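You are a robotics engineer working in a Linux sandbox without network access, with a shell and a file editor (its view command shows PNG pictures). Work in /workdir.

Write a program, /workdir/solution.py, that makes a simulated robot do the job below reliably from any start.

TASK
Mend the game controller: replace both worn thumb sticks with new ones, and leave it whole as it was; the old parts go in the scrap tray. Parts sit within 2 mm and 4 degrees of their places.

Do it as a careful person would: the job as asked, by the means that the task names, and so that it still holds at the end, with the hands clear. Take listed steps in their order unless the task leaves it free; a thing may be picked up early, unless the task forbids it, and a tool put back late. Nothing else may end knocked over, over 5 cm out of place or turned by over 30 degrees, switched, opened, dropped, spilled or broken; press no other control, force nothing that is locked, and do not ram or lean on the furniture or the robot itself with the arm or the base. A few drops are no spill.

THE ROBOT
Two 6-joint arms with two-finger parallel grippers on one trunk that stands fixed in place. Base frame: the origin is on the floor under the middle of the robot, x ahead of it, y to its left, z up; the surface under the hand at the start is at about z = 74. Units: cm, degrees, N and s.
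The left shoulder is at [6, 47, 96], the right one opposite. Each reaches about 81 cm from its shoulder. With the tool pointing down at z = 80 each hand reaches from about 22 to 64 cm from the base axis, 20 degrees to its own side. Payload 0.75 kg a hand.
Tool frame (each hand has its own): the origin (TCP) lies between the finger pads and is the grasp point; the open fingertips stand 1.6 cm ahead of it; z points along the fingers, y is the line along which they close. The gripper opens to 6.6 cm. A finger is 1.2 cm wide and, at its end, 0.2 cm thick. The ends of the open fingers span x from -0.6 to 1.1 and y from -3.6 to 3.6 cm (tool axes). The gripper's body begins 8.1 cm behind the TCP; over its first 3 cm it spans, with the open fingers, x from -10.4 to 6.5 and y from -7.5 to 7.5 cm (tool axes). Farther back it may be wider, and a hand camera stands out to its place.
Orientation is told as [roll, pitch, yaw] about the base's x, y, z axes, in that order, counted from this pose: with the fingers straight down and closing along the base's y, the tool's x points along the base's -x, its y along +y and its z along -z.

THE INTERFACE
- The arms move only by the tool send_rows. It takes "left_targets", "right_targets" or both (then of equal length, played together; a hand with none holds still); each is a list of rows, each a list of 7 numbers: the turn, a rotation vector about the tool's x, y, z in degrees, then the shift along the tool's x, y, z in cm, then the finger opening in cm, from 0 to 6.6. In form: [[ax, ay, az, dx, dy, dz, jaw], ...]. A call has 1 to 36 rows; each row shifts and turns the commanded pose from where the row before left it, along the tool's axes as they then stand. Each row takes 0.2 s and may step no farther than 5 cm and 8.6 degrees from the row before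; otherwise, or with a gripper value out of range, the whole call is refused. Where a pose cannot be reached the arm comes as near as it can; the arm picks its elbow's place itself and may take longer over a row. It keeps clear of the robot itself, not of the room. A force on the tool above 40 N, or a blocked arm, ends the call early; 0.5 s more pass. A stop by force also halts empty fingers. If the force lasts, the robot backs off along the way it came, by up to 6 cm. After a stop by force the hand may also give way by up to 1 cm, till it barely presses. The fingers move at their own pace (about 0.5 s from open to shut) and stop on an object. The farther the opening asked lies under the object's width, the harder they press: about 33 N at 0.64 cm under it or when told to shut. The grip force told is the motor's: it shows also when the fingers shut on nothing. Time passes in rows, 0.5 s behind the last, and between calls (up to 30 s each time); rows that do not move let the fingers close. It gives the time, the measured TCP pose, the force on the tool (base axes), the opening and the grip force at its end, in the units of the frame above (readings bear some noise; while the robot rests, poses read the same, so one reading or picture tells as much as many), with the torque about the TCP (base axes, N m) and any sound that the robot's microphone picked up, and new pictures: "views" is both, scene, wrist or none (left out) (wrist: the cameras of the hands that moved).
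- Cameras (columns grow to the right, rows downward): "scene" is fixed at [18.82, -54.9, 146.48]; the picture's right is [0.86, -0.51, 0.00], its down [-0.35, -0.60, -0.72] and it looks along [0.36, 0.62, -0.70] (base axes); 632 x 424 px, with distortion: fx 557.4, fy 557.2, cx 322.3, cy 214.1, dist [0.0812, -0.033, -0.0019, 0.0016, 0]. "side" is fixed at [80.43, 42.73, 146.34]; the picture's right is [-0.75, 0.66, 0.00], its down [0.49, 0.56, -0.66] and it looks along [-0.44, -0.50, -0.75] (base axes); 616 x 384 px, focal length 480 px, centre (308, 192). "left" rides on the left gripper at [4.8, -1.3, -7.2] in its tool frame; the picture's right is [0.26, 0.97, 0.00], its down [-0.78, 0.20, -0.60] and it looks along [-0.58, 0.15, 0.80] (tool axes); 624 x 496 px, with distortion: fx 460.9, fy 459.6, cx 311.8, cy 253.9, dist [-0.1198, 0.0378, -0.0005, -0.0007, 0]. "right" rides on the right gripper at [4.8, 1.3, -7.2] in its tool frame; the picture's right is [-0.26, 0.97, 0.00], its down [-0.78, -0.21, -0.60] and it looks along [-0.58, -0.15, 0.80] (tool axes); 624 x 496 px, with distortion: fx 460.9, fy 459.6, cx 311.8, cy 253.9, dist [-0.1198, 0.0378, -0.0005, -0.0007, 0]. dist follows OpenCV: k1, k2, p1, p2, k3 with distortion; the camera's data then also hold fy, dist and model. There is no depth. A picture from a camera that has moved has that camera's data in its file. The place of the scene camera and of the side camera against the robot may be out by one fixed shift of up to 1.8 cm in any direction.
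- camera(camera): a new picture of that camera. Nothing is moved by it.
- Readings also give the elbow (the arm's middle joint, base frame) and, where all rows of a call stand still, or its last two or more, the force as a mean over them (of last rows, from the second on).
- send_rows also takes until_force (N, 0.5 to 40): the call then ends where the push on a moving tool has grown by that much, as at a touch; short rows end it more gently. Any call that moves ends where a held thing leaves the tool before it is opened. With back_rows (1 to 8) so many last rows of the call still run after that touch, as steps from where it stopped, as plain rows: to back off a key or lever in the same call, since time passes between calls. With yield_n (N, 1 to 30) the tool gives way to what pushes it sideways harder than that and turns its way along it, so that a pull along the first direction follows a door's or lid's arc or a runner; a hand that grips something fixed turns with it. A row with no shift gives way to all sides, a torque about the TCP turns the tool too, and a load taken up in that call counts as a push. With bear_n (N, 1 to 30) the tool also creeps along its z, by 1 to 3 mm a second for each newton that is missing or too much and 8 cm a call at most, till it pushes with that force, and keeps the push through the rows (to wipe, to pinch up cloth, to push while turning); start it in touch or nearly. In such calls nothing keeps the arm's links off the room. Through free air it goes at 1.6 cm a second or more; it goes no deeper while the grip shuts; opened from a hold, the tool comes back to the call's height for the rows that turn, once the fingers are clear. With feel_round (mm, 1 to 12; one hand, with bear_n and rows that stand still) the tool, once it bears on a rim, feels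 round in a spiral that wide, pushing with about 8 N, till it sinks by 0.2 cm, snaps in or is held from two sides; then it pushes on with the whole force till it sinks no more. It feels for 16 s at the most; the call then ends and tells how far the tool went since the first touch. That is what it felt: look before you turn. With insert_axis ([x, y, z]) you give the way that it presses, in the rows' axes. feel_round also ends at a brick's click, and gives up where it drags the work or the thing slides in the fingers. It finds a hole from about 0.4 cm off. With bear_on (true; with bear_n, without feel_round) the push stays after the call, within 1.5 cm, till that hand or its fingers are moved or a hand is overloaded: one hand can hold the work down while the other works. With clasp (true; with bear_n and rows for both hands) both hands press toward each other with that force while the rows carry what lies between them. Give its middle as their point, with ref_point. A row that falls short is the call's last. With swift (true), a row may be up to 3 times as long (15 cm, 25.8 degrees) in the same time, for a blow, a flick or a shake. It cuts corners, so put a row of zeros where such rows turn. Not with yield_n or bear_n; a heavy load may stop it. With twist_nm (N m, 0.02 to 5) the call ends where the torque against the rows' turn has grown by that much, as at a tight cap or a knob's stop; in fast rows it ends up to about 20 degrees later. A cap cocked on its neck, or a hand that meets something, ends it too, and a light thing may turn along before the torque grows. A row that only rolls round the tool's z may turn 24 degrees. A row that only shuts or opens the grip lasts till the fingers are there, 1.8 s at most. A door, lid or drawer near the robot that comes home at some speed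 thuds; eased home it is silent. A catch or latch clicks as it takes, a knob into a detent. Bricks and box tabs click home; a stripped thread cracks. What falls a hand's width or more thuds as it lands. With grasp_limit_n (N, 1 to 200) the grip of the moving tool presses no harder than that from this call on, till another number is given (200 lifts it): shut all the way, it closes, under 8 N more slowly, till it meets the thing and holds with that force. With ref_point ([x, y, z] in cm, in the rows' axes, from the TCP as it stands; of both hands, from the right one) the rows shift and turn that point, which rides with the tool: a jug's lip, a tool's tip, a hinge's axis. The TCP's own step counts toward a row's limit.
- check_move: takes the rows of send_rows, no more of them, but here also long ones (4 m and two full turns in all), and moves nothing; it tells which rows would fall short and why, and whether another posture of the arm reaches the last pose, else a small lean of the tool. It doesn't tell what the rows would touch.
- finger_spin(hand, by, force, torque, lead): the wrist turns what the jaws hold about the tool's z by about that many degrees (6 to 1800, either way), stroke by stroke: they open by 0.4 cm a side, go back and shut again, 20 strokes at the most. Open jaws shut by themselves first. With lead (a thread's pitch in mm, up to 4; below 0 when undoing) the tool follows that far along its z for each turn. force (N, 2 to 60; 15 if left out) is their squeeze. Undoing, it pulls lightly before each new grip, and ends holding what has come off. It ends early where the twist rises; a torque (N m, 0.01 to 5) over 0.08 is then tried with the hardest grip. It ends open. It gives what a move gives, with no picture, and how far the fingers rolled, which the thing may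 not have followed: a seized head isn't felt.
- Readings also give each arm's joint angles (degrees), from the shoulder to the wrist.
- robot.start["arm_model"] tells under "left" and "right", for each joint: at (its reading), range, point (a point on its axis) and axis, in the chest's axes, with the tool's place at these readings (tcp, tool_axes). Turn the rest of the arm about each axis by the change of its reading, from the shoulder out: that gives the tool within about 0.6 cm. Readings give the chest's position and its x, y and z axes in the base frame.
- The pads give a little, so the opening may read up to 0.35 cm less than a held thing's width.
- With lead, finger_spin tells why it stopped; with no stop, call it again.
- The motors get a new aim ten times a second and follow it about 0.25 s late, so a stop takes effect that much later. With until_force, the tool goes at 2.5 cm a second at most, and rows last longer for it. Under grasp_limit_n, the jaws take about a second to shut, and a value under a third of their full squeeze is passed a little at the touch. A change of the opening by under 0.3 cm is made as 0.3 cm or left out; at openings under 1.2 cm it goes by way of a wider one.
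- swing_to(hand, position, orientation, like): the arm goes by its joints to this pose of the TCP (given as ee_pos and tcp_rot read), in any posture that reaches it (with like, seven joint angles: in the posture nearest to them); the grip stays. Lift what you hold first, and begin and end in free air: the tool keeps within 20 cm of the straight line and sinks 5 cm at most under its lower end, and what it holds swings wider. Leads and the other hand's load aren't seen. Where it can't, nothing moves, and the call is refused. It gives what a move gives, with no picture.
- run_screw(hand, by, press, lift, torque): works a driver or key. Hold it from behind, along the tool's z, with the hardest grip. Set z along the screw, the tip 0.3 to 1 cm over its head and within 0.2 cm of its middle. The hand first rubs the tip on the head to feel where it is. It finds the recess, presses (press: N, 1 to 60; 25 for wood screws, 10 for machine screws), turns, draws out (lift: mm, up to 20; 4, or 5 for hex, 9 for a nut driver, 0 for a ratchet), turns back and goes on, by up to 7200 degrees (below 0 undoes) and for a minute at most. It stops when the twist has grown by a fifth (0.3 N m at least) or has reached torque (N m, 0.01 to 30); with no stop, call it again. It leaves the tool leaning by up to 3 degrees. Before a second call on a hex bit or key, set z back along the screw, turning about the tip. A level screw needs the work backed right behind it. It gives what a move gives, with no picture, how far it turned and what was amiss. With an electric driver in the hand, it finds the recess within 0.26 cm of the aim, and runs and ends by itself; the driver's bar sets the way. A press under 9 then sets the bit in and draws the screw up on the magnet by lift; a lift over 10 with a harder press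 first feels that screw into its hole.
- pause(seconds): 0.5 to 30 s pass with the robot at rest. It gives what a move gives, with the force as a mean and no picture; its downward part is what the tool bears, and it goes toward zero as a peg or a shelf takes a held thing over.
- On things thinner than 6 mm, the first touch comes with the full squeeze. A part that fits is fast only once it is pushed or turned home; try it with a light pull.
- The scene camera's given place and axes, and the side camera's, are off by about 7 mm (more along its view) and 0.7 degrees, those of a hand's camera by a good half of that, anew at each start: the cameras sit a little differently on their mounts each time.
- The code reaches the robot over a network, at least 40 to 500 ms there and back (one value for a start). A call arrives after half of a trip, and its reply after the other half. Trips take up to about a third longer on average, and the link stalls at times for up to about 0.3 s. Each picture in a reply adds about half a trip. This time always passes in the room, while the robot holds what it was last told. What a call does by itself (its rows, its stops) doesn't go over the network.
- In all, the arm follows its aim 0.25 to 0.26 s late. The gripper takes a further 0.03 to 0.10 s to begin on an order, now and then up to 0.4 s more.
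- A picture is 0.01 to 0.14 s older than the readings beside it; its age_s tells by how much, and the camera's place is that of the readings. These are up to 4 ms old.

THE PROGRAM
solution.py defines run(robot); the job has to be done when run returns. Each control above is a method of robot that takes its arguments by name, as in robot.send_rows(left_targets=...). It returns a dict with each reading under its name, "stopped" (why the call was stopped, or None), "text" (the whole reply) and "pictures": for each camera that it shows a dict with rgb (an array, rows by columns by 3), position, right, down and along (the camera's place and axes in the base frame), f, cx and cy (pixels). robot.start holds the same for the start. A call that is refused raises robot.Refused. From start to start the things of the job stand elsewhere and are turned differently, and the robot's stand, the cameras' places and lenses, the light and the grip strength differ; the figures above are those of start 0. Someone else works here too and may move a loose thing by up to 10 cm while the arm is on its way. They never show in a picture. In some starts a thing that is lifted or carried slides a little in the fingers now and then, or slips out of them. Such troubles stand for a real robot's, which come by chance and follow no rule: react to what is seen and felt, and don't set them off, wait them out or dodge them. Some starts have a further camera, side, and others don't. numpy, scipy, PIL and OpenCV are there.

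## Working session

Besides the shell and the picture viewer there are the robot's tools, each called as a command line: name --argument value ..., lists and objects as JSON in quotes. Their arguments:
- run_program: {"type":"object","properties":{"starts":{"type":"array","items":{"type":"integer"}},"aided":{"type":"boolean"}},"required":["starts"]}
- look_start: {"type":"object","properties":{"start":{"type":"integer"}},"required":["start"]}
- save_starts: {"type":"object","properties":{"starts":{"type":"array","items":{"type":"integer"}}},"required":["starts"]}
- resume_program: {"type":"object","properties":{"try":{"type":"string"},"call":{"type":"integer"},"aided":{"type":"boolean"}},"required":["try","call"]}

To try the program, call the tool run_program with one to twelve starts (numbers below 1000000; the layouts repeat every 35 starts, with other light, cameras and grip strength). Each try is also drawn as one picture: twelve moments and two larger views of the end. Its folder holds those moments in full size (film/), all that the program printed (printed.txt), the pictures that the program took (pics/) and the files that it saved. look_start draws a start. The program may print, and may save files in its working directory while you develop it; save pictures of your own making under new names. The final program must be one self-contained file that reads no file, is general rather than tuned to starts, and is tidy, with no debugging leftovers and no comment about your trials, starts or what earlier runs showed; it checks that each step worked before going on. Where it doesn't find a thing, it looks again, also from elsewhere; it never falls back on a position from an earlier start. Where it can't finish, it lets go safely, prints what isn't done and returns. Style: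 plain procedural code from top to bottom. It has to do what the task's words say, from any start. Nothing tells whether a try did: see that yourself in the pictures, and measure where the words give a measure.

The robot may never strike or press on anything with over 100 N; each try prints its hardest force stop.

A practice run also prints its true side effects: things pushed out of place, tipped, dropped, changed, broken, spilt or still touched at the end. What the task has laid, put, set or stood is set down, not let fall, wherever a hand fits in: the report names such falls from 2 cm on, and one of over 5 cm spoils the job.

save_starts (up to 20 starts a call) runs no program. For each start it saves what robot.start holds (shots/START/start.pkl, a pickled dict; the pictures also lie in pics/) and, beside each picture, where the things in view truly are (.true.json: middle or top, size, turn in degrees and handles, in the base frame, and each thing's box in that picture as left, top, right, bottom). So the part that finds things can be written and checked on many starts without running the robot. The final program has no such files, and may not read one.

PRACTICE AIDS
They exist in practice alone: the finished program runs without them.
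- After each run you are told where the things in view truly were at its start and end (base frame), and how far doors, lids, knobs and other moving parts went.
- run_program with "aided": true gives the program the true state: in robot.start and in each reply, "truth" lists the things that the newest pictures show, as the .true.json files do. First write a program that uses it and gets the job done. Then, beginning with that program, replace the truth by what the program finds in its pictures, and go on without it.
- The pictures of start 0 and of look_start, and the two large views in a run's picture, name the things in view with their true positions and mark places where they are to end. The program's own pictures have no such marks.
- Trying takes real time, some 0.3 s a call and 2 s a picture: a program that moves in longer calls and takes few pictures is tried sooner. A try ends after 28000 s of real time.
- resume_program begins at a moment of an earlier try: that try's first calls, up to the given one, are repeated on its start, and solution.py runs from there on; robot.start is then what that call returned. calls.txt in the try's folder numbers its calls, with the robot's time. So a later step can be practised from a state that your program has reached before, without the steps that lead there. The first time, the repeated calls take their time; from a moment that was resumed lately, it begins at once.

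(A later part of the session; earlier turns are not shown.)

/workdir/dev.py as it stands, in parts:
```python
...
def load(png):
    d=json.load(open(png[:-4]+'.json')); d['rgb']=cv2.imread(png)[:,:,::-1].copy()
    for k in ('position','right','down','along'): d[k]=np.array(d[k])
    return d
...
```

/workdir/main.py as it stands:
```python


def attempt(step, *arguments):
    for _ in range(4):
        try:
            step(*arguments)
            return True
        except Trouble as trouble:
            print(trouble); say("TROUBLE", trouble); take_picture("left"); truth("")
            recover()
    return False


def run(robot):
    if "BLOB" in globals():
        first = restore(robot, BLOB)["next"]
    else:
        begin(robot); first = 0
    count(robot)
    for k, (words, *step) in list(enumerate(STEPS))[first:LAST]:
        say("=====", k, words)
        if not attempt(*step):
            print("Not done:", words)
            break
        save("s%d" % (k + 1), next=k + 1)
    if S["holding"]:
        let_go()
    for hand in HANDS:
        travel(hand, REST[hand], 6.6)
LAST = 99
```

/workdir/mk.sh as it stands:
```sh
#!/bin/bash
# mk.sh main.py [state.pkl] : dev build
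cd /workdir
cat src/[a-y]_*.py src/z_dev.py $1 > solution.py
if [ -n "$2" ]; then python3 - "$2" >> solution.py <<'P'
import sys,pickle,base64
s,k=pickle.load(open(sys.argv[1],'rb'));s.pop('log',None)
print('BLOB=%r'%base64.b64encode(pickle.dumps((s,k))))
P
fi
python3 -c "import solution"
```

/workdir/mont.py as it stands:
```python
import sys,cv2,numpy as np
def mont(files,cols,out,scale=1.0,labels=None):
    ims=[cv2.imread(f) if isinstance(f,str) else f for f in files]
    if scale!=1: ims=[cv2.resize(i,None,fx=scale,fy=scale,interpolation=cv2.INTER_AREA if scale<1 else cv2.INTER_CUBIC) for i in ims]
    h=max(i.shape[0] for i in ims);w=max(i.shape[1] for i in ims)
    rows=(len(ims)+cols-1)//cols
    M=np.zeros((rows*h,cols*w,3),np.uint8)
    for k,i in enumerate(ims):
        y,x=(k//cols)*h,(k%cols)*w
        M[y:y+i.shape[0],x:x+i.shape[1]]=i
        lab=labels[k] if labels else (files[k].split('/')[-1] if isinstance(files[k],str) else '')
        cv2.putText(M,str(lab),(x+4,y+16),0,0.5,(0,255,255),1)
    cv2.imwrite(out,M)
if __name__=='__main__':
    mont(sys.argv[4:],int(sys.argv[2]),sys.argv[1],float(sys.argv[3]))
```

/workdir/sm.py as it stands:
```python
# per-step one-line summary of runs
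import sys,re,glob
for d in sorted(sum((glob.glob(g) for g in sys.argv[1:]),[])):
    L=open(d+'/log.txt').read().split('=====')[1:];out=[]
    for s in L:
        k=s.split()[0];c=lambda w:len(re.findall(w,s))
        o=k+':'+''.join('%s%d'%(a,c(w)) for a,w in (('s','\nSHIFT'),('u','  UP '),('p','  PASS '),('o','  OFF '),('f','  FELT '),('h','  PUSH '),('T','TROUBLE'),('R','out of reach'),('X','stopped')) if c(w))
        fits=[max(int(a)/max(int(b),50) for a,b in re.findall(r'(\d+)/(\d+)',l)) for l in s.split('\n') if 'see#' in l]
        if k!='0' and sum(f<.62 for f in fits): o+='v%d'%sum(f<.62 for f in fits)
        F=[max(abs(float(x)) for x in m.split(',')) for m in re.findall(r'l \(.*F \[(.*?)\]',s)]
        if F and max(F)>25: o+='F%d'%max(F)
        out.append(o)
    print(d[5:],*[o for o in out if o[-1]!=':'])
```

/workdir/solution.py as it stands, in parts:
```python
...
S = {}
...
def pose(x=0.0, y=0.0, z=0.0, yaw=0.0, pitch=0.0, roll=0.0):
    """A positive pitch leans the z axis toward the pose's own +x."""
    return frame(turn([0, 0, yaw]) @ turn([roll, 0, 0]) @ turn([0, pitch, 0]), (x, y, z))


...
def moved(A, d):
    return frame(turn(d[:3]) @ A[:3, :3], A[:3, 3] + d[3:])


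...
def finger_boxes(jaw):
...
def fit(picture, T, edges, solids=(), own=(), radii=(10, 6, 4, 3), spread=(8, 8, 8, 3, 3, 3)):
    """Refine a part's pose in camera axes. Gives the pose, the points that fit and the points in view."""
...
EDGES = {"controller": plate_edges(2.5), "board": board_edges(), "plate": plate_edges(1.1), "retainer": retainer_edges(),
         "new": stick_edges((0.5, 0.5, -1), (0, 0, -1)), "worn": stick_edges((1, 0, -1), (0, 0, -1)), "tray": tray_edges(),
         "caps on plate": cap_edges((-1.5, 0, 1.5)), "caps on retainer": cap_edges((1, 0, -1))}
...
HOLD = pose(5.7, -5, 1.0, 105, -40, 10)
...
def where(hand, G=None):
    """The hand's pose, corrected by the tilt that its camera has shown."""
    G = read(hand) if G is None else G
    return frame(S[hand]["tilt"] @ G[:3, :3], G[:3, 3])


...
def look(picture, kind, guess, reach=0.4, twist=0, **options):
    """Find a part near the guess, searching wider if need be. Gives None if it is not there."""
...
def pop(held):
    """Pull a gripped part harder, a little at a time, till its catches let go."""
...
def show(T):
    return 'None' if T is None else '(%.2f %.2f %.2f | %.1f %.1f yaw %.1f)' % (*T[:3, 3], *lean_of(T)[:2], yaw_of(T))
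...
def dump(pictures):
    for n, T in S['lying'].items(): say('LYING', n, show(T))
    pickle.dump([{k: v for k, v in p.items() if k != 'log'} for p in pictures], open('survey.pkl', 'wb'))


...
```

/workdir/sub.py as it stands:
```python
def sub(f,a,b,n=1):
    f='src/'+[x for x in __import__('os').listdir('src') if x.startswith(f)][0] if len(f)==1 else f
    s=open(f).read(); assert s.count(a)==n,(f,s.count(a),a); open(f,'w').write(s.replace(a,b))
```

```bash
cd /workdir && for d in runs/031_*; do echo $d; sed -n '/===== 2/,/PARK plate/p' $d/log.txt | grep "see#" | cut -c1-140; done; ls runs/031_start107/pics | head -30 | tr '\n' ' '; cat runs/031_start107/pics/$(ls runs/031_start107/pics | grep json | tail -1) | head -c 600; cat dv.py
```

```text
runs/031_start107
  see#29 r controller 104/316 (42.55 2.11 74.38 | -1.8 -0.5 yaw -104.4) hand in it (9.30 -6.06 8.85 | 33.4 25.0 yaw 108.9)
  see#30 r controller 109/317 (43.53 2.48 73.98 | -0.9 -4.9 yaw -102.4) hand in it (9.38 -6.54 10.04 | 30.2 22.0 yaw 106.7)
  see#31 r controller 165/302 (43.29 2.68 74.37 | 2.8 -7.4 yaw -98.4) hand in it (8.38 -6.57 10.47 | 29.5 16.2 yaw 103.7)
  see#32 r controller 115/337 (42.21 2.06 74.54 | -5.3 2.0 yaw -109.1) hand in it (10.20 -5.15 7.86 | 32.8 31.5 yaw 112.7)
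  see#33 l controller 199/346 341/347 (41.80 -0.13 75.48 | -0.2 0.2 yaw -96.7) hand in it (-7.11 -1.97 26.40 | -0.6 -32.2 yaw 176.0)
  see#34 r controller 112/315 (43.56 2.42 73.96 | -1.4 -4.9 yaw -103.0) hand in it (9.43 -6.51 9.70 | 30.0 22.3 yaw 106.3)
  see#35 r controller 147/289 (43.71 2.60 74.08 | 1.1 -8.0 yaw -99.9) hand in it (8.76 -6.66 10.38 | 28.5 17.8 yaw 103.8)
  see#36 r controller 176/284 (42.21 2.63 75.00 | 3.7 -4.6 yaw -97.8) hand in it (8.05 -6.20 9.18 | 32.6 15.2 yaw 103.0)
  see#37 r controller 124/162 (41.09 2.41 74.31 | 1.2 0.9 yaw -97.1) hand in it (6.75 -6.92 3.70 | 38.0 17.5 yaw 101.6)
  see#38 r controller 141/181 (41.10 2.37 74.26 | 1.2 0.9 yaw -97.1) hand in it (5.92 -6.22 2.16 | 36.6 18.8 yaw 101.9)
  see#39 l controller 198/207 (41.61 0.09 74.92 | -1.7 -2.2 yaw -98.4) hand in it (-1.94 -0.57 5.89 | -1.3 -18.3 yaw -178.7)
runs/031_start109
  see#25 r controller 231/251 (40.17 -2.58 73.31 | -4.3 1.7 yaw -106.9) hand in it (4.58 -7.73 9.64 | 36.3 25.8 yaw 104.8)
  see#26 r controller 129/158 (40.50 -1.88 73.78 | -0.3 0.0 yaw -107.6) hand in it (6.76 -7.38 4.05 | 36.3 19.1 yaw 102.1)
  see#27 r controller 131/169 (40.55 -1.80 73.85 | -0.2 -0.1 yaw -108.0) hand in it (6.22 -5.95 2.11 | 36.0 18.8 yaw 101.7)
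  see#28 l controller 281/300 (39.73 0.26 74.10 | 0.1 -0.7 yaw -103.6) hand in it (1.96 1.13 6.58 | -1.9 -20.2 yaw 175.5)
runs/031_start110
  see#36 r controller 279/306 (39.82 9.13 73.75 | 1.1 1.3 yaw -105.1) hand in it (5.67 -7.26 9.42 | 37.9 20.2 yaw 105.6)
  see#37 r controller 146/176 (40.12 8.94 73.92 | -0.1 -0.2 yaw -105.4) hand in it (6.40 -7.62 4.25 | 36.5 19.6 yaw 102.6)
  see#38 r controller 141/182 (40.20 8.97 73.92 | -0.0 -0.1 yaw -106.4) hand in it (6.23 -5.98 2.14 | 36.5 19.4 yaw 102.9)
  see#39 l controller 245/266 (39.53 9.99 74.16 | -0.1 -1.2 yaw -102.6) hand in it (0.31 1.12 6.34 | -2.5 -19.9 yaw 176.8)
runs/031_start112
  see#21 r controller 319/327 (46.77 12.93 74.30 | -0.3 -2.0 yaw -95.4) hand in it (5.75 -7.21 9.14 | 35.7 17.7 yaw 100.0)
  see#22 r controller 134/164 (46.55 13.09 74.18 | -0.0 -0.2 yaw -95.7) hand in it (6.59 -7.34 4.40 | 36.8 19.4 yaw 101.8)
  see#23 r controller 141/175 (46.59 13.09 74.17 | 0.0 -0.2 yaw -96.1) hand in it (6.07 -6.33 2.11 | 36.5 19.0 yaw 102.3)
  see#24 l controller 241/252 (46.47 13.20 74.19 | -1.0 -1.3 yaw -98.0) hand in it (0.31 0.08 6.50 | -1.2 -18.9 yaw -178.5)
000_left.json 000_left.png 000_right.json 000_right.png 000_scene.json 000_scene.png 000_side.json 000_side.png 001_left.json 001_left.png 002_right.json 002_right.png 007_right.json 007_right.png 009_right.json 009_right.png 012_right.json 012_right.png 016_left.json 016_left.png 018_left.json 018_left.png 021_left.json 021_left.png 023_left.json 023_left.png 026_left.json 026_left.png 028_left.json 028_left.png {"position": [44.92, -19.55, 89.81], "right": [-0.7474, 0.6494, -0.1404], "down": [0.5903, 0.746, 0.3082], "along": [0.3048, 0.1474, -0.9409], "f": 460.9, "cx": 311.8, "cy": 253.9, "fy": 459.6, "dist": [-0.1198, 0.0378, -0.0005, -0.0007, 0], "model":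 "radial", "age_s": 0.026}import warnings,pickle,json,glob,inspect,sys;warnings.simplefilter('ignore')
exec(open('src/a_geo.py').read());exec(open('src/b_vis.py').read())
from mont import mont
from dev import load,ortho,zoom
np.set_printoptions(suppress=True,precision=3,linewidth=200)
def rd(r,h): return frame(Rotation.from_euler('xyz',r[h+'_tcp_rot'],degrees=True).as_matrix()@TIP[:3,:3],r[h+'_ee_pos'])@TIP
def draw(pic,T,E,solids=(),own=(),s=2,im=None):
    if im is None: im=cv2.resize(pic['rgb'][:,:,::-1],None,fx=s,fy=s,interpolation=cv2.INTER_CUBIC)
    E=E[showing(pic,T,E,[*solids,*((T,B) for B in own)])]
    if len(E)==0:return im
    q,n,ok=nearest_edges(pic,T,E,3);uv=project(pic,carry(T,E[:,:3]));ok&=norm(q-uv,axis=1)<1.2
    for (u,v),g in zip(uv,ok): cv2.circle(im,(int((u+.5)*s*8),int((v+.5)*s*8)),10,(0,255,0) if g else (0,0,255),-1,cv2.LINE_AA,3)
    return im
def defaults(f): return {k:v.default for k,v in inspect.signature(f).parameters.items()}
def bundle(pics,Ts,make,par,free,rounds=(6,4,3),solids=None,own=()):
    from scipy.optimize import least_squares
    par=dict(par);Ts=list(Ts);solids=solids or [()]*len(pics)
    st=lambda x:frame(turn(x[:3]),x[3:])
    for r in rounds:
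        obs=[];E0=make(**par);D=[]
        for k,(p,T) in enumerate(zip(pics,Ts)):
            Ts[k]=T=fit(p,T,E0,solids[k],own,(r,r))[0];q,n,ok=nearest_edges(p,T,E0,r);obs.append((q,n,ok&showing(p,T,E0,[*solids[k],*((T,B) for B in own)])))
        for f in free:
            for e in (1e-4,-1e-4):
                q=dict(par);q[f]+=e;E1=make(**q)
                if len(E1)==len(E0):break
            D.append((E1[:,:3]-E0[:,:3])/e)
        D=np.array(D)
        def res(x):
            P=E0[:,:3]+np.einsum('f,fnc->nc',x[:len(free)],D)
            return np.r_[np.concatenate([np.sum((project(p,carry(T@st(x[len(free)+6*k:][:6]),P[ok]))-q[ok])*n[ok],1) for k,(p,T,(q,n,ok)) in enumerate(zip(pics,Ts,obs))]),x[:len(free)]*0.5]
        s=least_squares(res,np.zeros(len(free)+6*len(pics)),loss='cauchy',f_scale=r/8)
        for k,f in enumerate(free):par[f]+=s.x[k]
        Ts=[T@st(s.x[len(free)+6*k:][:6]) for k,T in enumerate(Ts)]
    print({f:round(float(par[f]),3) for f in free},np.median(abs(s.fun)).round(3))
    return par,Ts
def show(T): return '(%.2f %.2f %.2f | %.1f %.1f yaw %.1f)'%(*T[:3,3],*lean_of(T)[:2],yaw_of(T))
```

```bash
cd /workdir && cat > t22.py <<'E'
# robustness of look() for the holder's first look
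import warnings;warnings.simplefilter('ignore')
import solution as so,pickle,glob,json,sys,time
from solution import *
so.shown=lambda *a:0
rs=np.random.default_rng(1)
def cases():
    C=[]
    for d in sorted(glob.glob('runs/029*')+glob.glob('runs/031*')):
        s,k=pickle.load(open(d+'/s3.pkl','rb'));S.clear();S.update(s)
        for f in sorted(glob.glob(d+'/pics/*_right.json')):
            j=json.load(open(f))
            if not(j['along'][0]>.6 and j['position'][2]<93):continue
            p=dict(j,rgb=cv2.imread(f[:-4]+'png')[:,:,::-1].copy(),hand='right',jaw=5.5)
            best=(0,)
            for G in (pose(0.3,-2,8)@HOLD,pose(6,-9,9,105,-25,10),HOLD@pose(z=4),HOLD@pose(z=1.5)):
              for _ in range(12):
                T=inv(s['right']['eye'])@inv(G)@pose(*rs.uniform(-2,2,2),rs.uniform(-.5,.5),rs.uniform(-6,6));E=EDGES['controller']
                so_=[(inv(s['right']['eye']),B) for B in finger_boxes(5.5)]
                for r in ((24,16,10,6),(10,6,4,3),(10,6,4,3)):T,g,c=fit(p,T,E,so_,radii=r)
                if g/max(c,120)>best[0]:best=(g/max(c,120),T,c)
            p.pop('log');G=inv(s['right']['eye']@best[1]);print(f,round(best[0],2),best[2],show(G))
            if best[0]>.72:C.append((p,s['right']['eye'],G))
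    return C
try:C=pickle.load(open('hold.pkl','rb'))
except: C=cases();pickle.dump(C,open('hold.pkl','wb'))
def trial(look,N=12,big=True):
    rs=np.random.default_rng(2);res=[];t0=time.time()
    for p,eye,G in C:
        if (G[2,3]>6.5)!=big:continue
        r=''
        for _ in range(N):
            k=1 if big else .35
            S['right']=dict(eye=eye,tilt=np.eye(3));p['read']=moved(G,k*np.r_[rs.uniform(-5,5,2),rs.uniform(-7,7),rs.uniform(-2.5,2.5,2),rs.uniform(-1,1)])
            W=look(p,'controller',np.eye(4),*((2.5,8) if big else (.8,0)))
            r+='-' if W is None else '.' if norm((inv(W)@where('right',p['read']))[:3,3]-G[:3,3])<.3 else 'X'
        res.append(r)
    print(*res,'%.0fs'%(time.time()-t0))
if __name__=='__main__': trial(look);trial(look,big=False)
E
timeout 560 python3 -u t22.py
```

```text
runs/029_start0/pics/086_right.json 0.97 315 (4.64 -10.75 8.91 | 18.5 18.7 yaw 104.9)
runs/029_start0/pics/088_right.json 0.82 190 (7.21 -7.97 3.57 | 34.5 18.5 yaw 103.4)
runs/029_start0/pics/099_right.json 0.97 299 (5.21 -10.39 9.25 | 20.3 17.5 yaw 107.0)
runs/029_start0/pics/102_right.json 0.78 193 (6.94 -8.00 3.97 | 34.8 18.1 yaw 102.5)
runs/029_start0/pics/104_right.json 0.79 186 (6.14 -6.16 2.20 | 36.1 18.6 yaw 102.0)
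runs/029_start21/pics/035_right.json 0.33 219 (2.48 -10.32 1.91 | 51.9 -2.8 yaw 87.0)
runs/029_start21/pics/037_right.json 0.27 149 (8.21 -6.60 1.63 | 37.7 10.8 yaw 104.5)
runs/029_start21/pics/042_right.json 0.21 123 (6.04 1.00 0.64 | 43.3 10.1 yaw 105.1)
runs/029_start21/pics/060_right.json 0.94 289 (5.14 -8.89 9.86 | 21.5 16.3 yaw 103.3)
runs/029_start21/pics/062_right.json 0.75 193 (6.67 -7.41 4.70 | 36.6 18.7 yaw 101.4)
runs/029_start21/pics/064_right.json 0.78 183 (6.29 -5.91 2.11 | 36.2 18.6 yaw 101.8)
runs/029_start21/pics/437_right.json 0.21 180 (5.68 -9.67 1.79 | 60.9 -4.7 yaw 99.9)
runs/029_start21/pics/444_right.json 0.4 161 (5.15 -7.36 1.21 | 50.1 -1.3 yaw 88.1)
runs/031_start107/pics/059_right.json 0.85 318 (7.90 -6.02 9.12 | 33.7 14.8 yaw 103.4)
runs/031_start107/pics/069_right.json 0.78 304 (7.92 -5.99 8.79 | 33.7 14.8 yaw 102.9)
runs/031_start107/pics/071_right.json 0.75 179 (6.75 -6.92 3.70 | 38.0 17.6 yaw 101.6)
runs/031_start107/pics/073_right.json 0.78 192 (5.92 -6.22 2.16 | 36.6 18.8 yaw 101.9)
runs/031_start109/pics/090_right.json 0.57 200 (8.21 -10.25 1.81 | 59.3 29.6 yaw 105.6)
runs/031_start109/pics/092_right.json 0.77 181 (6.76 -7.37 4.05 | 36.3 19.1 yaw 102.1)
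runs/031_start109/pics/094_right.json 0.78 178 (6.21 -5.95 2.11 | 36.1 18.8 yaw 101.7)
runs/031_start110/pics/108_right.json 0.89 350 (5.66 -7.26 9.43 | 37.9 20.1 yaw 105.5)
runs/031_start110/pics/110_right.json 0.8 201 (6.39 -7.61 4.25 | 36.6 19.5 yaw 102.5)
runs/031_start110/pics/112_right.json 0.77 191 (6.23 -5.98 2.14 | 36.5 19.4 yaw 102.8)
runs/031_start112/pics/036_right.json 0.95 350 (5.74 -7.22 9.14 | 35.7 17.7 yaw 99.9)
runs/031_start112/pics/038_right.json 0.76 186 (6.59 -7.33 4.40 | 36.9 19.4 yaw 101.7)
runs/031_start112/pics/041_right.json 0.79 185 (6.07 -6.33 2.11 | 36.5 18.9 yaw 102.3)
............ ..-....X.... ............ X.-.-......X ............ ............ X...X....... 28s
............ ............ ............ ............ ............ ............ ............ ............ ............ ............ ............ X........... ............ 5s
```

```bash
cd /workdir && python3 - <<'E'
from sub import sub
sub('e','''        fits.append(fit(picture, T, edges, solids, own, spread=spread))
''','''        fits.append(fit(picture, T, edges, solids, own, spread=spread))
    for _ in range(2):
        T, good, count = max(fits, key=lambda f: f[1] / max(f[2], 50))
        if large and good < 0.8 * count:
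            fits.append(fit(picture, T, edges, solids, own, (16, 12, 8, 5, 3), spread))
''')
E
./mk.sh main.py; python3 -c "
from t22 import *
trial(look,20);trial(look,20,big=False)"
```

```text
.................... .................X.. .................X.. .X.................. .................... .................... .................... 21s
.................... .................... .................... .................... .................... .................... .................... .................... .................... .................... .................... .................... .................... 16s
```

run_program --starts '[114,115,116,117,118,154]' --aided true

```text
start 114: the program ran to its end; ended at 660 s after 385 calls; force stops 0; side effects: none; picture: runs/032_start114/film.png
truly, at the start (base frame, cm): game controller middle [40.3, 6.4, 75.1], turned -89.0 degrees; new thumb stick middle [50.7, 21.3, 75.3], turned -167.0 degrees; new thumb stick middle [37.3, 26.2, 75.3], turned -28.0 degrees; stick retainer middle [42.4, 6.5, 75.7], turned -89.0 degrees; controller faceplate middle [42.7, 6.5, 76.1], turned -89.0 degrees; worn thumb stick middle [42.3, 8.8, 76.6], turned -89.0 degrees; worn thumb stick middle [42.4, 4.2, 76.6], turned -89.0 degrees; scrap top [53.8, -12.0, 74.4], turned -90.0 degrees; scrap tray middle [53.8, -12.0, 75.4], turned -90.0 degrees; cloth tray middle [46.8, -35.0, 75.1], turned -90.0 degrees; phone frame middle [37.6, 51.0, 75.4], turned -90.0 degrees; flat battery middle [46.8, 51.0, 75.4], turned -90.0 degrees
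truly, at the end (base frame, cm): game controller middle [40.5, 5.6, 75.1], turned -104.0 degrees; new thumb stick middle [43.1, 7.4, 76.6], turned -104.0 degrees; new thumb stick middle [42.0, 2.9, 76.6], turned 76.0 degrees; controller faceplate middle [42.8, 5.1, 76.1], turned -103.0 degrees; worn thumb stick middle [55.4, -14.0, 75.7], turned -45.0 degrees; worn thumb stick middle [51.5, -9.7, 75.7], turned -135.0 degrees; scrap top [53.8, -12.0, 74.4], turned -90.0 degrees; phone frame middle [37.6, 51.0, 75.4], turned -90.0 degrees; cloth tray middle [46.8, -35.0, 75.1], turned -90.0 degrees; flat battery middle [46.8, 51.0, 75.4], turned -90.0 degrees; large parts rest middle [46.8, 51.0, 74.9], turned -90.0 degrees; phone back shell middle [56.0, 51.0, 75.5], turned -90.0 degrees; scrap tray middle [53.8, -12.0, 75.4], turned -90.0 degrees
the new 2 is not where it was

start 115: the program ran to its end; ended at 649 s after 382 calls; force stops 0; side effects: none; picture: runs/032_start115/film.png
truly, at the start (base frame, cm): game controller middle [40.3, 5.6, 75.1], turned -55.0 degrees; new thumb stick middle [42.9, 24.3, 75.3], turned 153.0 degrees; new thumb stick middle [35.3, 19.7, 75.3], turned 4.0 degrees; stick retainer middle [42.1, 6.9, 75.7], turned -55.0 degrees; controller faceplate middle [42.3, 7.0, 76.1], turned -55.0 degrees; worn thumb stick middle [40.7, 8.7, 76.6], turned -55.0 degrees; worn thumb stick middle [43.4, 5.0, 76.6], turned -55.0 degrees; scrap top [43.8, -12.0, 74.4], turned -90.0 degrees; scrap tray middle [43.8, -12.0, 75.4], turned -90.0 degrees; cloth tray middle [36.8, -35.0, 75.1], turned -90.0 degrees; controller leaflet middle [65.8, 14.2, 87.3], turned -89.0 degrees; flat battery middle [36.8, 51.0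, 75.4], turned -90.0 degrees; phone frame middle [27.6, 51.0, 75.4], turned -90.0 degrees; large parts rest middle [36.8, 51.0, 74.9], turned -90.0 degrees; phone back shell middle [46.0, 51.0, 75.5], turned -90.0 degrees
truly, at the end (base frame, cm): game controller middle [40.0, 5.1, 75.1], turned -57.0 degrees; new thumb stick middle [43.1, 4.3, 76.7], turned -57.0 degrees; new thumb stick middle [40.6, 8.2, 76.6], turned 124.0 degrees; stick retainer middle [41.8, 6.3, 75.8], turned -56.0 degrees; controller faceplate middle [42.1, 6.4, 76.1], turned -57.0 degrees; worn thumb stick middle [41.6, -9.7, 75.7], turned -91.0 degrees; worn thumb stick middle [46.4, -9.5, 75.7], turned -134.0 degrees; scrap top [44.0, -11.8, 74.4], turned -90.0 degrees; cloth tray middle [36.8, -35.0, 75.1], turned -90.0 degrees; flat battery middle [36.8, 51.0, 75.4], turned -90.0 degrees; phone frame middle [27.6, 51.0, 75.4], turned -90.0 degrees; large parts rest middle [36.8, 51.0, 74.9], turned -90.0 degrees; phone back shell middle [46.0, 51.0, 75.5], turned -90.0 degrees; scrap tray middle [44.0, -11.8, 75.4], turned -90.0 degrees; controller leaflet middle [65.8, 14.2, 87.3], turned -89.0 degrees
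the right hand does not get to its part

start 116: the program ran to its end; ended at 784 s after 451 calls; force stops 0; side effects: none; picture: runs/032_start116/film.png
truly, at the start (base frame, cm): game controller middle [35.9, -4.7, 75.1], turned -100.0 degrees; new thumb stick middle [45.1, 15.2, 75.3], turned -111.0 degrees; new thumb stick middle [51.1, -5.4, 75.3], turned -36.0 degrees; stick retainer middle [37.9, -5.0, 75.7], turned -100.0 degrees; controller faceplate middle [38.2, -5.1, 76.1], turned -100.0 degrees; worn thumb stick middle [38.3, -2.8, 76.6], turned -100.0 degrees; worn thumb stick middle [37.5, -7.3, 76.6], turned -100.0 degrees; scrap top [43.8, -22.0, 74.4], turned -90.0 degrees; scrap tray middle [43.8, -22.0, 75.4], turned -90.0 degrees; cloth tray middle [36.8, -45.0, 75.1], turned -90.0 degrees; controller leaflet middle [66.8, -6.4, 87.3], turned -95.0 degrees; flat battery middle [36.8, 41.0, 75.4], turned -90.0 degrees; phone frame middle [27.6, 41.0, 75.4], turned -90.0 degrees; large parts rest middle [36.8, 41.0, 74.9], turned -90.0 degrees; phone back shell middle [46.0, 41.0, 75.5], turned -90.0 degrees
truly, at the end (base frame, cm): game controller middle [35.2, -4.5, 75.1], turned -101.0 degrees; new thumb stick middle [37.7, -2.6, 76.6], turned -100.0 degrees; new thumb stick middle [36.8, -7.1, 76.6], turned -100.0 degrees; stick retainer middle [37.3, -4.9, 75.7], turned -100.0 degrees; controller faceplate middle [37.5, -4.9, 76.1], turned -100.0 degrees; worn thumb stick middle [41.2, -24.6, 75.7], turned -1.0 degrees; worn thumb stick middle [45.9, -19.9, 75.7], turned 0.0 degrees; scrap top [43.8, -22.0, 74.4], turned -90.0 degrees; flat battery middle [36.8, 41.0, 75.4], turned -90.0 degrees;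 cloth tray middle [36.8, -45.0, 75.1], turned -90.0 degrees; phone frame middle [27.6, 41.0, 75.4], turned -90.0 degrees; large parts rest middle [36.8, 41.0, 74.9], turned -90.0 degrees; phone back shell middle [46.0, 41.0, 75.5], turned -90.0 degrees; scrap tray middle [43.8, -22.0, 75.4], turned -90.0 degrees; phone leaflet middle [64.7, 61.5, 87.3], turned -90.0 degrees
the new 1 is not where it was
the right hand was stopped while it carried the new 1
the new 1 is not where it was
the left hand does not get to its part

start 117: the program ran to its end; ended at 689 s after 384 calls; force stops 0; side effects: none; picture: runs/032_start117/film.png
truly, at the start (base frame, cm): game controller middle [38.2, 17.8, 75.1], turned -72.0 degrees; new thumb stick middle [53.4, 21.1, 75.3], turned -146.0 degrees; new thumb stick middle [59.1, 20.5, 75.3], turned 42.0 degrees; stick retainer middle [40.2, 18.5, 75.7], turned -72.0 degrees; controller faceplate middle [40.5, 18.6, 76.1], turned -72.0 degrees; worn thumb stick middle [39.5, 20.7, 76.6], turned -72.0 degrees; worn thumb stick middle [40.9, 16.3, 76.6], turned -72.0 degrees; scrap top [51.1, -2.9, 74.4], turned 83.0 degrees; phone frame middle [37.6, 51.0, 75.4], turned -90.0 degrees; flat battery middle [46.8, 51.0, 75.4], turned -90.0 degrees; large parts rest middle [46.8, 51.0, 74.9], turned -90.0 degrees; phone back shell middle [56.0, 51.0, 75.5], turned -90.0 degrees; scrap tray middle [51.1, -2.9, 75.4], turned 83.0 degrees
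truly, at the end (base frame, cm): game controller middle [39.0, 18.8, 75.1], turned -72.0 degrees; new thumb stick middle [40.3, 21.6, 76.6], turned -72.0 degrees; new thumb stick middle [41.7, 17.2, 76.6], turned 108.0 degrees; stick retainer middle [41.0, 19.4, 75.7], turned -71.0 degrees; controller faceplate middle [41.3, 19.5, 76.1], turned -72.0 degrees; worn thumb stick middle [53.5, -1.1, 75.7], turned -52.0 degrees; worn thumb stick middle [49.3, -0.6, 75.7], turned 173.0 degrees; scrap top [51.1, -2.9, 74.4], turned 83.0 degrees; cloth tray middle [46.8, -35.0, 75.1], turned -90.0 degrees; phone frame middle [37.6, 51.0, 75.4], turned -90.0 degrees; flat battery middle [46.8, 51.0, 75.4], turned -90.0 degrees; large parts rest middle [46.8, 51.0, 74.9], turned -90.0 degrees; phone back shell middle [56.0, 51.0, 75.5], turned -90.0 degrees
the retainer is not where it was

start 118: the program crashed; ended at 599 s after 348 calls; force stops 0; side effects: none; picture: runs/032_start118/film.png
truly, at the start (base frame, cm): game controller middle [52.1, 23.2, 75.1], turned -16.0 degrees; new thumb stick middle [41.1, 5.3, 75.3], turned -42.0 degrees; new thumb stick middle [51.6, 7.2, 75.3], turned 138.0 degrees; controller faceplate middle [52.8, 25.5, 76.1], turned -16.0 degrees; worn thumb stick middle [50.5, 25.9, 76.6], turned -16.0 degrees; worn thumb stick middle [54.9, 24.6, 76.6], turned -16.0 degrees; scrap top [53.8, -12.0, 74.4], turned -90.0 degrees; scrap tray middle [53.8, -12.0, 75.4], turned -90.0 degrees; phone frame middle [37.6, 51.0, 75.4], turned -90.0 degrees; flat battery middle [46.8, 51.0, 75.4], turned -90.0 degrees; large parts rest middle [46.8, 51.0, 74.9], turned -90.0 degrees; phone back shell middle [56.0, 51.0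, 75.5], turned -90.0 degrees; cloth tray middle [46.8, -35.0, 75.1], turned -90.0 degrees
truly, at the end (base frame, cm): game controller middle [46.5, 12.9, 75.1], turned -87.0 degrees; new thumb stick middle [48.8, 10.7, 76.6], turned 93.0 degrees; new thumb stick middle [48.6, 15.3, 76.8], turned -170.0 degrees; stick retainer middle [56.4, 23.4, 74.4], turned -72.0 degrees; controller faceplate middle [50.3, 32.0, 74.6], turned -147.0 degrees; worn thumb stick middle [30.6, 24.8, 75.3], turned -88.0 degrees; worn thumb stick middle [29.4, 18.6, 75.3], turned -88.0 degrees; scrap top [53.8, -12.0, 74.4], turned -90.0 degrees; cloth tray middle [46.8, -35.0, 75.1], turned -90.0 degrees; phone frame middle [37.6, 51.0, 75.4], turned -90.0 degrees; scrap tray middle [53.8, -12.0, 75.4], turned -90.0 degrees; flat battery middle [46.8, 51.0, 75.4], turned -90.0 degrees; large parts rest middle [46.8, 51.0, 74.9], turned -90.0 degrees; phone back shell middle [56.0, 51.0, 75.5], turned -90.0 degrees
the new 2 does not snap in
the new 2 is not where it was
Traceback (most recent call last):
  File "solution.py", line 1337, in attempt
    step(*arguments)
    ~~~~^^^^^^^^^^^^
  File "solution.py", line 1192, in put_on
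    held = grasp("left", name, grip)
  File "solution.py", line 947, in grasp
    T = find(hand, name, T, 1.6, 4)
  File "solution.py", line 854, in find
    raise Trouble(f"the {name} is not where it was")
<run_path>.Trouble: the new 2 is not where it was

During handling of the above exception, another exception occurred:

Traceback (most recent call last):
  File "solution.py", line 1353, in run
    if not attempt(*step):
           ~~~~~~~^^^^^^^
  File "solution.py", line 1341, in attempt
    recover()
    ~~~~~~~^^
  File "solution.py", line 1283, in recover
    search(S.pop("missed"))
    ~~~~~~^^^^^^^^^^^^^^^^^
  File "solution.py", line 815, in search
    raise Trouble(f"the {name} was not found")
<run_path>.Trouble: the new 2 was not found

start 154: the program crashed; ended at 727 s after 398 calls; force stops 0; side effects: none; picture: runs/032_start154/film.png
truly, at the start (base frame, cm): game controller middle [48.5, 15.0, 75.1], turned -61.0 degrees; new thumb stick middle [56.5, 27.7, 75.3], turned 156.0 degrees; new thumb stick middle [57.7, 32.8, 75.3], turned -177.0 degrees; controller faceplate middle [50.6, 16.1, 76.1], turned -61.0 degrees; worn thumb stick middle [49.2, 18.0, 76.6], turned -61.0 degrees; worn thumb stick middle [51.5, 14.0, 76.6], turned -61.0 degrees; scrap top [58.8, -12.0, 74.4], turned -90.0 degrees; phone frame middle [42.6, 51.0, 75.4], turned -90.0 degrees; flat battery middle [51.8, 51.0, 75.4], turned -90.0 degrees; large parts rest middle [51.8, 51.0, 74.9], turned -90.0 degrees; scrap tray middle [58.8, -12.0, 75.4], turned -90.0 degrees; phone back shell middle [61.0, 51.0, 75.5], turned -90.0 degrees
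truly, at the end (base frame, cm): game controller middle [48.8, 13.2, 75.1], turned -88.0 degrees; new thumb stick middle [50.8, 15.6, 76.6], turned 93.0 degrees; new thumb stick middle [51.0, 11.0, 76.6], turned -88.0 degrees; controller faceplate middle [51.2, 13.3, 76.1], turned -88.0 degrees; worn thumb stick middle [40.0, 21.8, 75.3], turned -116.0 degrees; worn thumb stick middle [54.8, -8.7, 75.7], turned 1.0 degrees; scrap top [58.8, -12.0, 74.4], turned -90.0 degrees; phone back shell middle [61.0, 51.0, 75.5], turned -90.0 degrees; cloth tray middle [51.8, -35.0, 75.1], turned -90.0 degrees; flat battery middle [51.8, 51.0, 75.4], turned -90.0 degrees; large parts rest middle [51.8, 51.0, 74.9], turned -90.0 degrees; phone frame middle [42.6, 51.0, 75.4], turned -90.0 degrees; scrap tray middle [58.8, -12.0, 75.4], turned -90.0 degrees; phone leaflet middle [79.7, 71.5, 87.3], turned -90.0 degrees
the retainer is not where it was
the tray is not where it was
the worn 1 is not where it was
Traceback (most recent call last):
  File "solution.py", line 1337, in attempt
    step(*arguments)
    ~~~~^^^^^^^^^^^^
  File "solution.py", line 1258, in scrap
    held = grasp(hand, name, grip)
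  File "solution.py", line 947, in grasp
    T = find(hand, name, T, 1.6, 4)
  File "solution.py", line 854, in find
    raise Trouble(f"the {name} is not where it was")
<run_path>.Trouble: the worn 1 is not where it was

During handling of the above exception, another exception occurred:

Traceback (most recent call last):
  File "solution.py", line 1353, in run
    if not attempt(*step):
           ~~~~~~~^^^^^^^
  File "solution.py", line 1341, in attempt
    recover()
    ~~~~~~~^^
  File "solution.py", line 1283, in recover
    search(S.pop("missed"))
    ~~~~~~^^^^^^^^^^^^^^^^^
  File "solution.py", line 815, in search
    raise Trouble(f"the {name} was not found")
<run_path>.Trouble: the worn 1 was not found
```

```bash
cd /workdir; python3 sm.py 'runs/032*'
```

```text
032_start114 1:s1 2:u4p1v5 3:u4p1 6:o3f1h1 7:o7f1h2T1v4 8:o7f1h3 9:o5f1h4 11:s1
032_start115 1:s1 2:u2p1v1 3:u5p1 6:o3f1h3 7:o5f1h2 8:o5f1h3v4 9:o6f1X1 10:R4 11:T1 12:s1
032_start116 1:s5T3R2X1v9 2:u2p1 3:u6p1v8 5:T1 6:o6f1X1 7:o6f1X1 8:o7f1X1v4 9:o7f1X1 12:s1
032_start117 1:s2 2:u5p1v3 3:u3p1 6:o3f1h3 7:o7f1X1 8:o3f1T1X1v4 9:o4f1h4 12:s1
032_start118 1:s3v2 2:u3p1v2 3:u4p1v2 6:o2f1h3 7:o16f3h20T2v8F35
032_start154 1:s2v1 2:u3p1 3:u3p1 5:v1 6:o4f1h2 7:o7f1h2v1 8:o3f1T1X1v4 9:o5f1X1 10:s1T2v28
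```

```bash
cd /workdir && sed -n '/===== 7/,/TROUBLE/p' runs/032_start118/log.txt | grep -v "      miss" | grep -v "TRUTH [sc]\|TRUTH game" | awk '/PUSH/{n++; if(n>3)next} {print}' | cut -c1-175 | head -70
```

```text
===== 7 put the new 2 on
FIT new 2 (0.00 0.00 0.95 | -0.0 -20.0 yaw 180.0) 1.0709459093783695
  t=388.6 l (36.33 25.24 80.46 | -19.3 1.0 yaw 87.6) F [0.8, 0.1, 2.2] jaw 4.14 lag [-0.57  0.56 -1.28]
  see#84 l new 93/151 (36.21 24.29 74.72 | 1.7 -0.2 yaw -92.9) hand in it (-1.12 0.09 5.71 | -0.1 -21.0 yaw -179.5)
  t=391.4 l (36.23 24.13 78.01 | -18.4 0.6 yaw 86.8) F [0.7, -0.5, 2.7] jaw 4.14 lag [-0.64  0.67 -1.35]
  see#85 l new 104/150 (36.30 24.29 74.38 | 2.4 -1.1 yaw -92.7) hand in it (0.01 -0.01 3.63 | -0.6 -20.9 yaw 179.7)
  t=394.1 l (36.25 24.20 75.27 | -17.8 0.0 yaw 87.2) F [1.3, -1.2, 2.7] jaw 4.14 lag [-0.66  0.71 -1.21]
  t=395.6 l (36.21 24.22 75.22 | -17.8 0.1 yaw 87.2) F [-1.8, -0.7, 4.1] jaw 1.68 lag [-0.62  0.69 -1.16]
   GRASPED new 2 1.68 (0.04 -0.07 0.84 | -0.2 -20.3 yaw -179.9)
  see#86 l new 57/70 (36.29 24.30 74.27 | 2.2 -1.4 yaw -93.0) hand in it (0.05 -0.05 0.95 | -0.5 -20.1 yaw -179.6)
  t=398.2 l (36.38 24.11 80.51 | -18.4 -0.2 yaw 87.2) F [-1.1, 0.0, -4.8] jaw 1.7 lag [ 0.18  0.13 -0.24]
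  t=400.7 l (48.14 15.70 79.84 | -19.8 2.0 yaw 86.7) F [-6.9, 3.8, 1.4] jaw 1.68 lag [-0.12  0.06 -1.11]
  see#87 l new 59/67 (48.19 15.75 78.70 | -0.4 -1.8 yaw -93.9) hand in it (0.05 -0.01 1.15 | -2.4 -19.6 yaw -179.1)
  see#88 l board 61/66 (48.45 13.45 74.09 | -0.3 0.6 yaw -93.1) hand in it (-2.19 -0.48 5.76 | -0.4 -19.6 yaw 179.7)
   OFF (0.05 -0.12 3.20 | 2.4 0.0 yaw -0.7)
  t=403.5 l (48.15 15.64 77.15 | -19.7 3.9 yaw 87.8) F [0.9, -1.1, 3.7] jaw 1.7 lag [-0.37  0.7  -1.72]
  see#89 l new 53/67 (48.18 15.68 76.05 | -0.2 0.1 yaw -93.2) hand in it (0.05 -0.03 1.10 | -2.7 -19.7 yaw -179.0)
  see#90 l board 60/62 (48.46 13.42 74.15 | -0.6 -0.1 yaw -93.1) hand in it (-2.17 -0.42 3.03 | -3.0 -19.3 yaw -179.1)
   OFF (0.07 -0.09 0.51 | -0.2 0.4 yaw -0.1)
  t=406.4 l (48.16 15.78 77.00 | -20.2 4.0 yaw 88.0) F [-1.9, -0.2, 1.7] jaw 1.7 lag [-0.35  0.59 -1.6 ]
  see#91 l new 60/68 (48.19 15.81 75.92 | -0.6 0.4 yaw -92.8) hand in it (0.05 -0.04 1.08 | -2.6 -19.7 yaw -179.3)
  see#92 l board 60/62 (48.46 13.42 74.13 | -0.6 -0.3 yaw -93.1) hand in it (-2.30 -0.41 2.90 | -3.2 -19.8 yaw -178.9)
   OFF (-0.05 -0.09 0.40 | -0.7 -0.0 yaw 0.3)
  t=409.1 l (48.22 15.63 77.07 | -20.2 3.4 yaw 87.3) F [0.4, -0.3, 2.9] jaw 1.7 lag [-0.39  0.71 -1.66]
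  see#93 l new 58/67 (48.28 15.66 76.01 | -0.7 -0.6 yaw -93.4) hand in it (0.05 -0.05 1.06 | -2.8 -19.8 yaw -179.1)
  see#94 l board 60/61 (48.47 13.37 74.20 | -0.6 -0.5 yaw -93.3) hand in it (-2.21 -0.35 2.89 | -2.7 -19.8 yaw -179.3)
   OFF (0.04 -0.00 0.41 | 0.2 -0.1 yaw -0.1)
  t=410.7 l (48.32 15.76 76.68 | -20.5 3.6 yaw 87.8) F [-4.1, 1.6, 7.4] jaw 1.7 lag [-0.48  0.58 -1.99]
   DOWN (-0.09 0.08 0.03 | -0.2 -0.4 yaw 0.3) 
  t=427.6 l (48.33 15.75 76.63 | -21.5 2.5 yaw 88.1) F [6.0, -5.8, 7.9] jaw 1.7 lag [-0.49  0.59 -1.93] the left tool went since the first touch: [-0.01, 0.01, -0.07]
  see#95 l new 53/73 (48.38 15.87 75.37 | 1.4 -2.9 yaw -92.5) hand in it (0.09 0.01 1.26 | -4.3 -23.1 yaw -178.9)
   FELT (-0.18 0.08 -0.23 | 2.3 2.1 yaw 0.7) 
   TRUTH new thumb stick [48.6, 10.9, 76.6] 93.0 1 [75.3, 77.9]
   TRUTH new thumb stick [48.4, 15.5, 76.7] -177.0 3 [75.4, 78.1]
  t=429.4 l (48.32 15.76 76.63 | -21.4 2.6 yaw 88.0) F [5.3, -4.8, 10.2] jaw 1.7 lag [-1.07  0.84 -2.6 ]
   PUSH (-0.20 0.07 -0.22 | 2.3 2.2 yaw 0.6) [5.3, -4.8, 10.2] 
  t=430.8 l (48.31 15.77 76.64 | -21.5 2.5 yaw 87.7) F [4.3, -5.8, 15.0] jaw 1.7 lag [-1.35  1.04 -3.19]
   PUSH (-0.20 0.06 -0.22 | 2.5 2.1 yaw 0.4) [4.3, -5.8, 15.0] 
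  t=432.3 l (48.30 15.77 76.63 | -21.3 2.6 yaw 87.7) F [0.0, -1.4, 19.3] jaw 1.7 lag [-1.63  1.26 -3.77]
   PUSH (-0.21 0.06 -0.22 | 2.4 2.2 yaw 0.4) [0.0, -1.4, 19.3] 
  t=433.8 l (48.31 15.78 76.62 | -21.1 2.6 yaw 87.8) F [-2.5, -2.0, 22.1] jaw 1.7 lag [-1.93  1.46 -4.34]
  t=435.2 l (48.31 15.81 76.62 | -21.0 2.6 yaw 87.8) F [-2.0, -0.6, 26.0] jaw 1.7 lag [-2.22  1.65 -4.92]
  t=436.7 l (48.30 15.81 76.61 | -21.0 2.7 yaw 87.8) F [-1.1, -2.2, 30.0] jaw 1.7 lag [-2.49  1.87 -5.5 ]
  t=438.1 l (48.31 15.82 76.60 | -21.0 2.8 yaw 87.7) F [-4.3, 0.6, 35.1] jaw 1.7 lag [-2.78  2.07 -6.07]
  see#96 l new 54/70 (48.34 15.93 75.26 | 1.0 -3.1 yaw -92.7) hand in it (0.09 0.04 1.34 | -4.7 -22.3 yaw -179.1)
   HOME (-0.24 0.04 -0.33 | 2.5 1.7 yaw 0.6)
   TRUTH new thumb stick [48.6, 10.9, 76.6] 93.0 0 [75.3, 77.8]
   TRUTH new thumb stick [48.3, 15.6, 76.7] -177.0 4 [75.4, 78.0]
  t=439.9 l (48.25 15.79 76.62 | -21.2 2.9 yaw 87.6) F [2.5, -4.1, 2.6] jaw 1.7 lag [-0.37  0.31 -1.26]
  see#97 l new 56/74 (48.33 15.92 75.61 | 2.2 -1.3 yaw -92.8) hand in it (0.09 -0.05 1.02 | -3.0 -23.6 yaw -179.4)
  see#98 l board 59/59 (48.45 13.42 74.09 | -0.9 -0.1 yaw -93.0) hand in it (-2.32 -0.31 2.57 | -2.0 -20.5 yaw -179.4)
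   OFF (-0.16 0.06 0.13 | 1.0 3.1 yaw 0.2)
  t=442.7 l (48.20 16.27 76.92 | -23.6 4.7 yaw 87.2) F [-0.9, 0.5, 4.3] jaw 1.7 lag [-0.39  0.07 -1.61]
  see#99 l new 57/72 (48.23 16.32 75.62 | -1.6 -2.3 yaw -93.2) hand in it (0.09 0.03 1.30 | -5.6 -22.5 yaw -179.1)
  see#100 l board 61/61 (48.38 13.36 74.19 | -1.1 -0.8 yaw -92.9) hand in it (-2.84 -0.29 2.78 | -4.3 -22.8 yaw -179.7)
   OFF (-0.62 0.02 0.06 | 1.5 -0.4 yaw -0.3)
  t=445.5 l (48.08 16.08 77.15 | -22.7 6.4 yaw 88.0) F [1.5, -1.2, 2.2] jaw 1.7 lag [-0.28 -0.05 -1.47]
  see#101 l new 54/71 (48.06 16.15 75.80 | -0.9 -0.8 yaw -92.8) hand in it (0.09 0.04 1.35 | -6.1 -22.1 yaw -179.0)
  see#102 l board 60/61 (48.41 13.38 74.24 | -1.3 -0.9 yaw -92.9) hand in it (-2.61 -0.42 2.98 | -6.1 -21.7 yaw -178.9)
   OFF (-0.41 -0.16 0.21 | -0.1 0.4 yaw 0.1)
  t=448.2 l (48.33 15.96 77.31 | -22.6 6.8 yaw 87.9) F [-0.6, -0.1, 1.8] jaw 1.7 lag [-0.43 -0.13 -1.44]
  see#103 l new 55/71 (48.32 16.03 75.96 | -0.9 -0.7 yaw -92.8) hand in it (0.09 0.04 1.35 | -6.4 -22.1 yaw -179.1)
  see#104 l board 63/63 (48.45 13.37 74.26 | -1.2 -1.0 yaw -92.9) hand in it (-2.52 -0.19 3.10 | -6.6 -21.8 yaw -178.9)
   OFF (-0.32 0.06 0.33 | -0.3 0.3 yaw 0.1)
  t=451.0 l (48.25 15.74 77.49 | -22.6 6.6 yaw 87.7) F [1.1, -0.6, 2.5] jaw 1.7 lag [-0.38 -0.07 -1.56]
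  see#105 l new 56/72 (48.25 15.81 76.18 | -0.9 -0.8 yaw -92.8) hand in it (0.09 0.02 1.31 | -6.3 -22.1 yaw -179.3)
  see#106 l board 61/63 (48.46 13.40 74.23 | -1.2 -1.0 yaw -93.0) hand in it (-2.26 -0.27 3.32 | -6.3 -21.8 yaw -179.0)
   OFF (-0.05 -0.00 0.58 | -0.2 0.3 yaw 0.2)
  t=452.8 l (48.27 15.74 76.78 | -22.6 6.6 yaw 87.7) F [-1.0, 0.1, 5.9] jaw 1.7 lag [-0.4  -0.07 -1.73]
   DOWN (-0.07 0.01 -0.13 | -0.2 0.3 yaw 0.2) 
```

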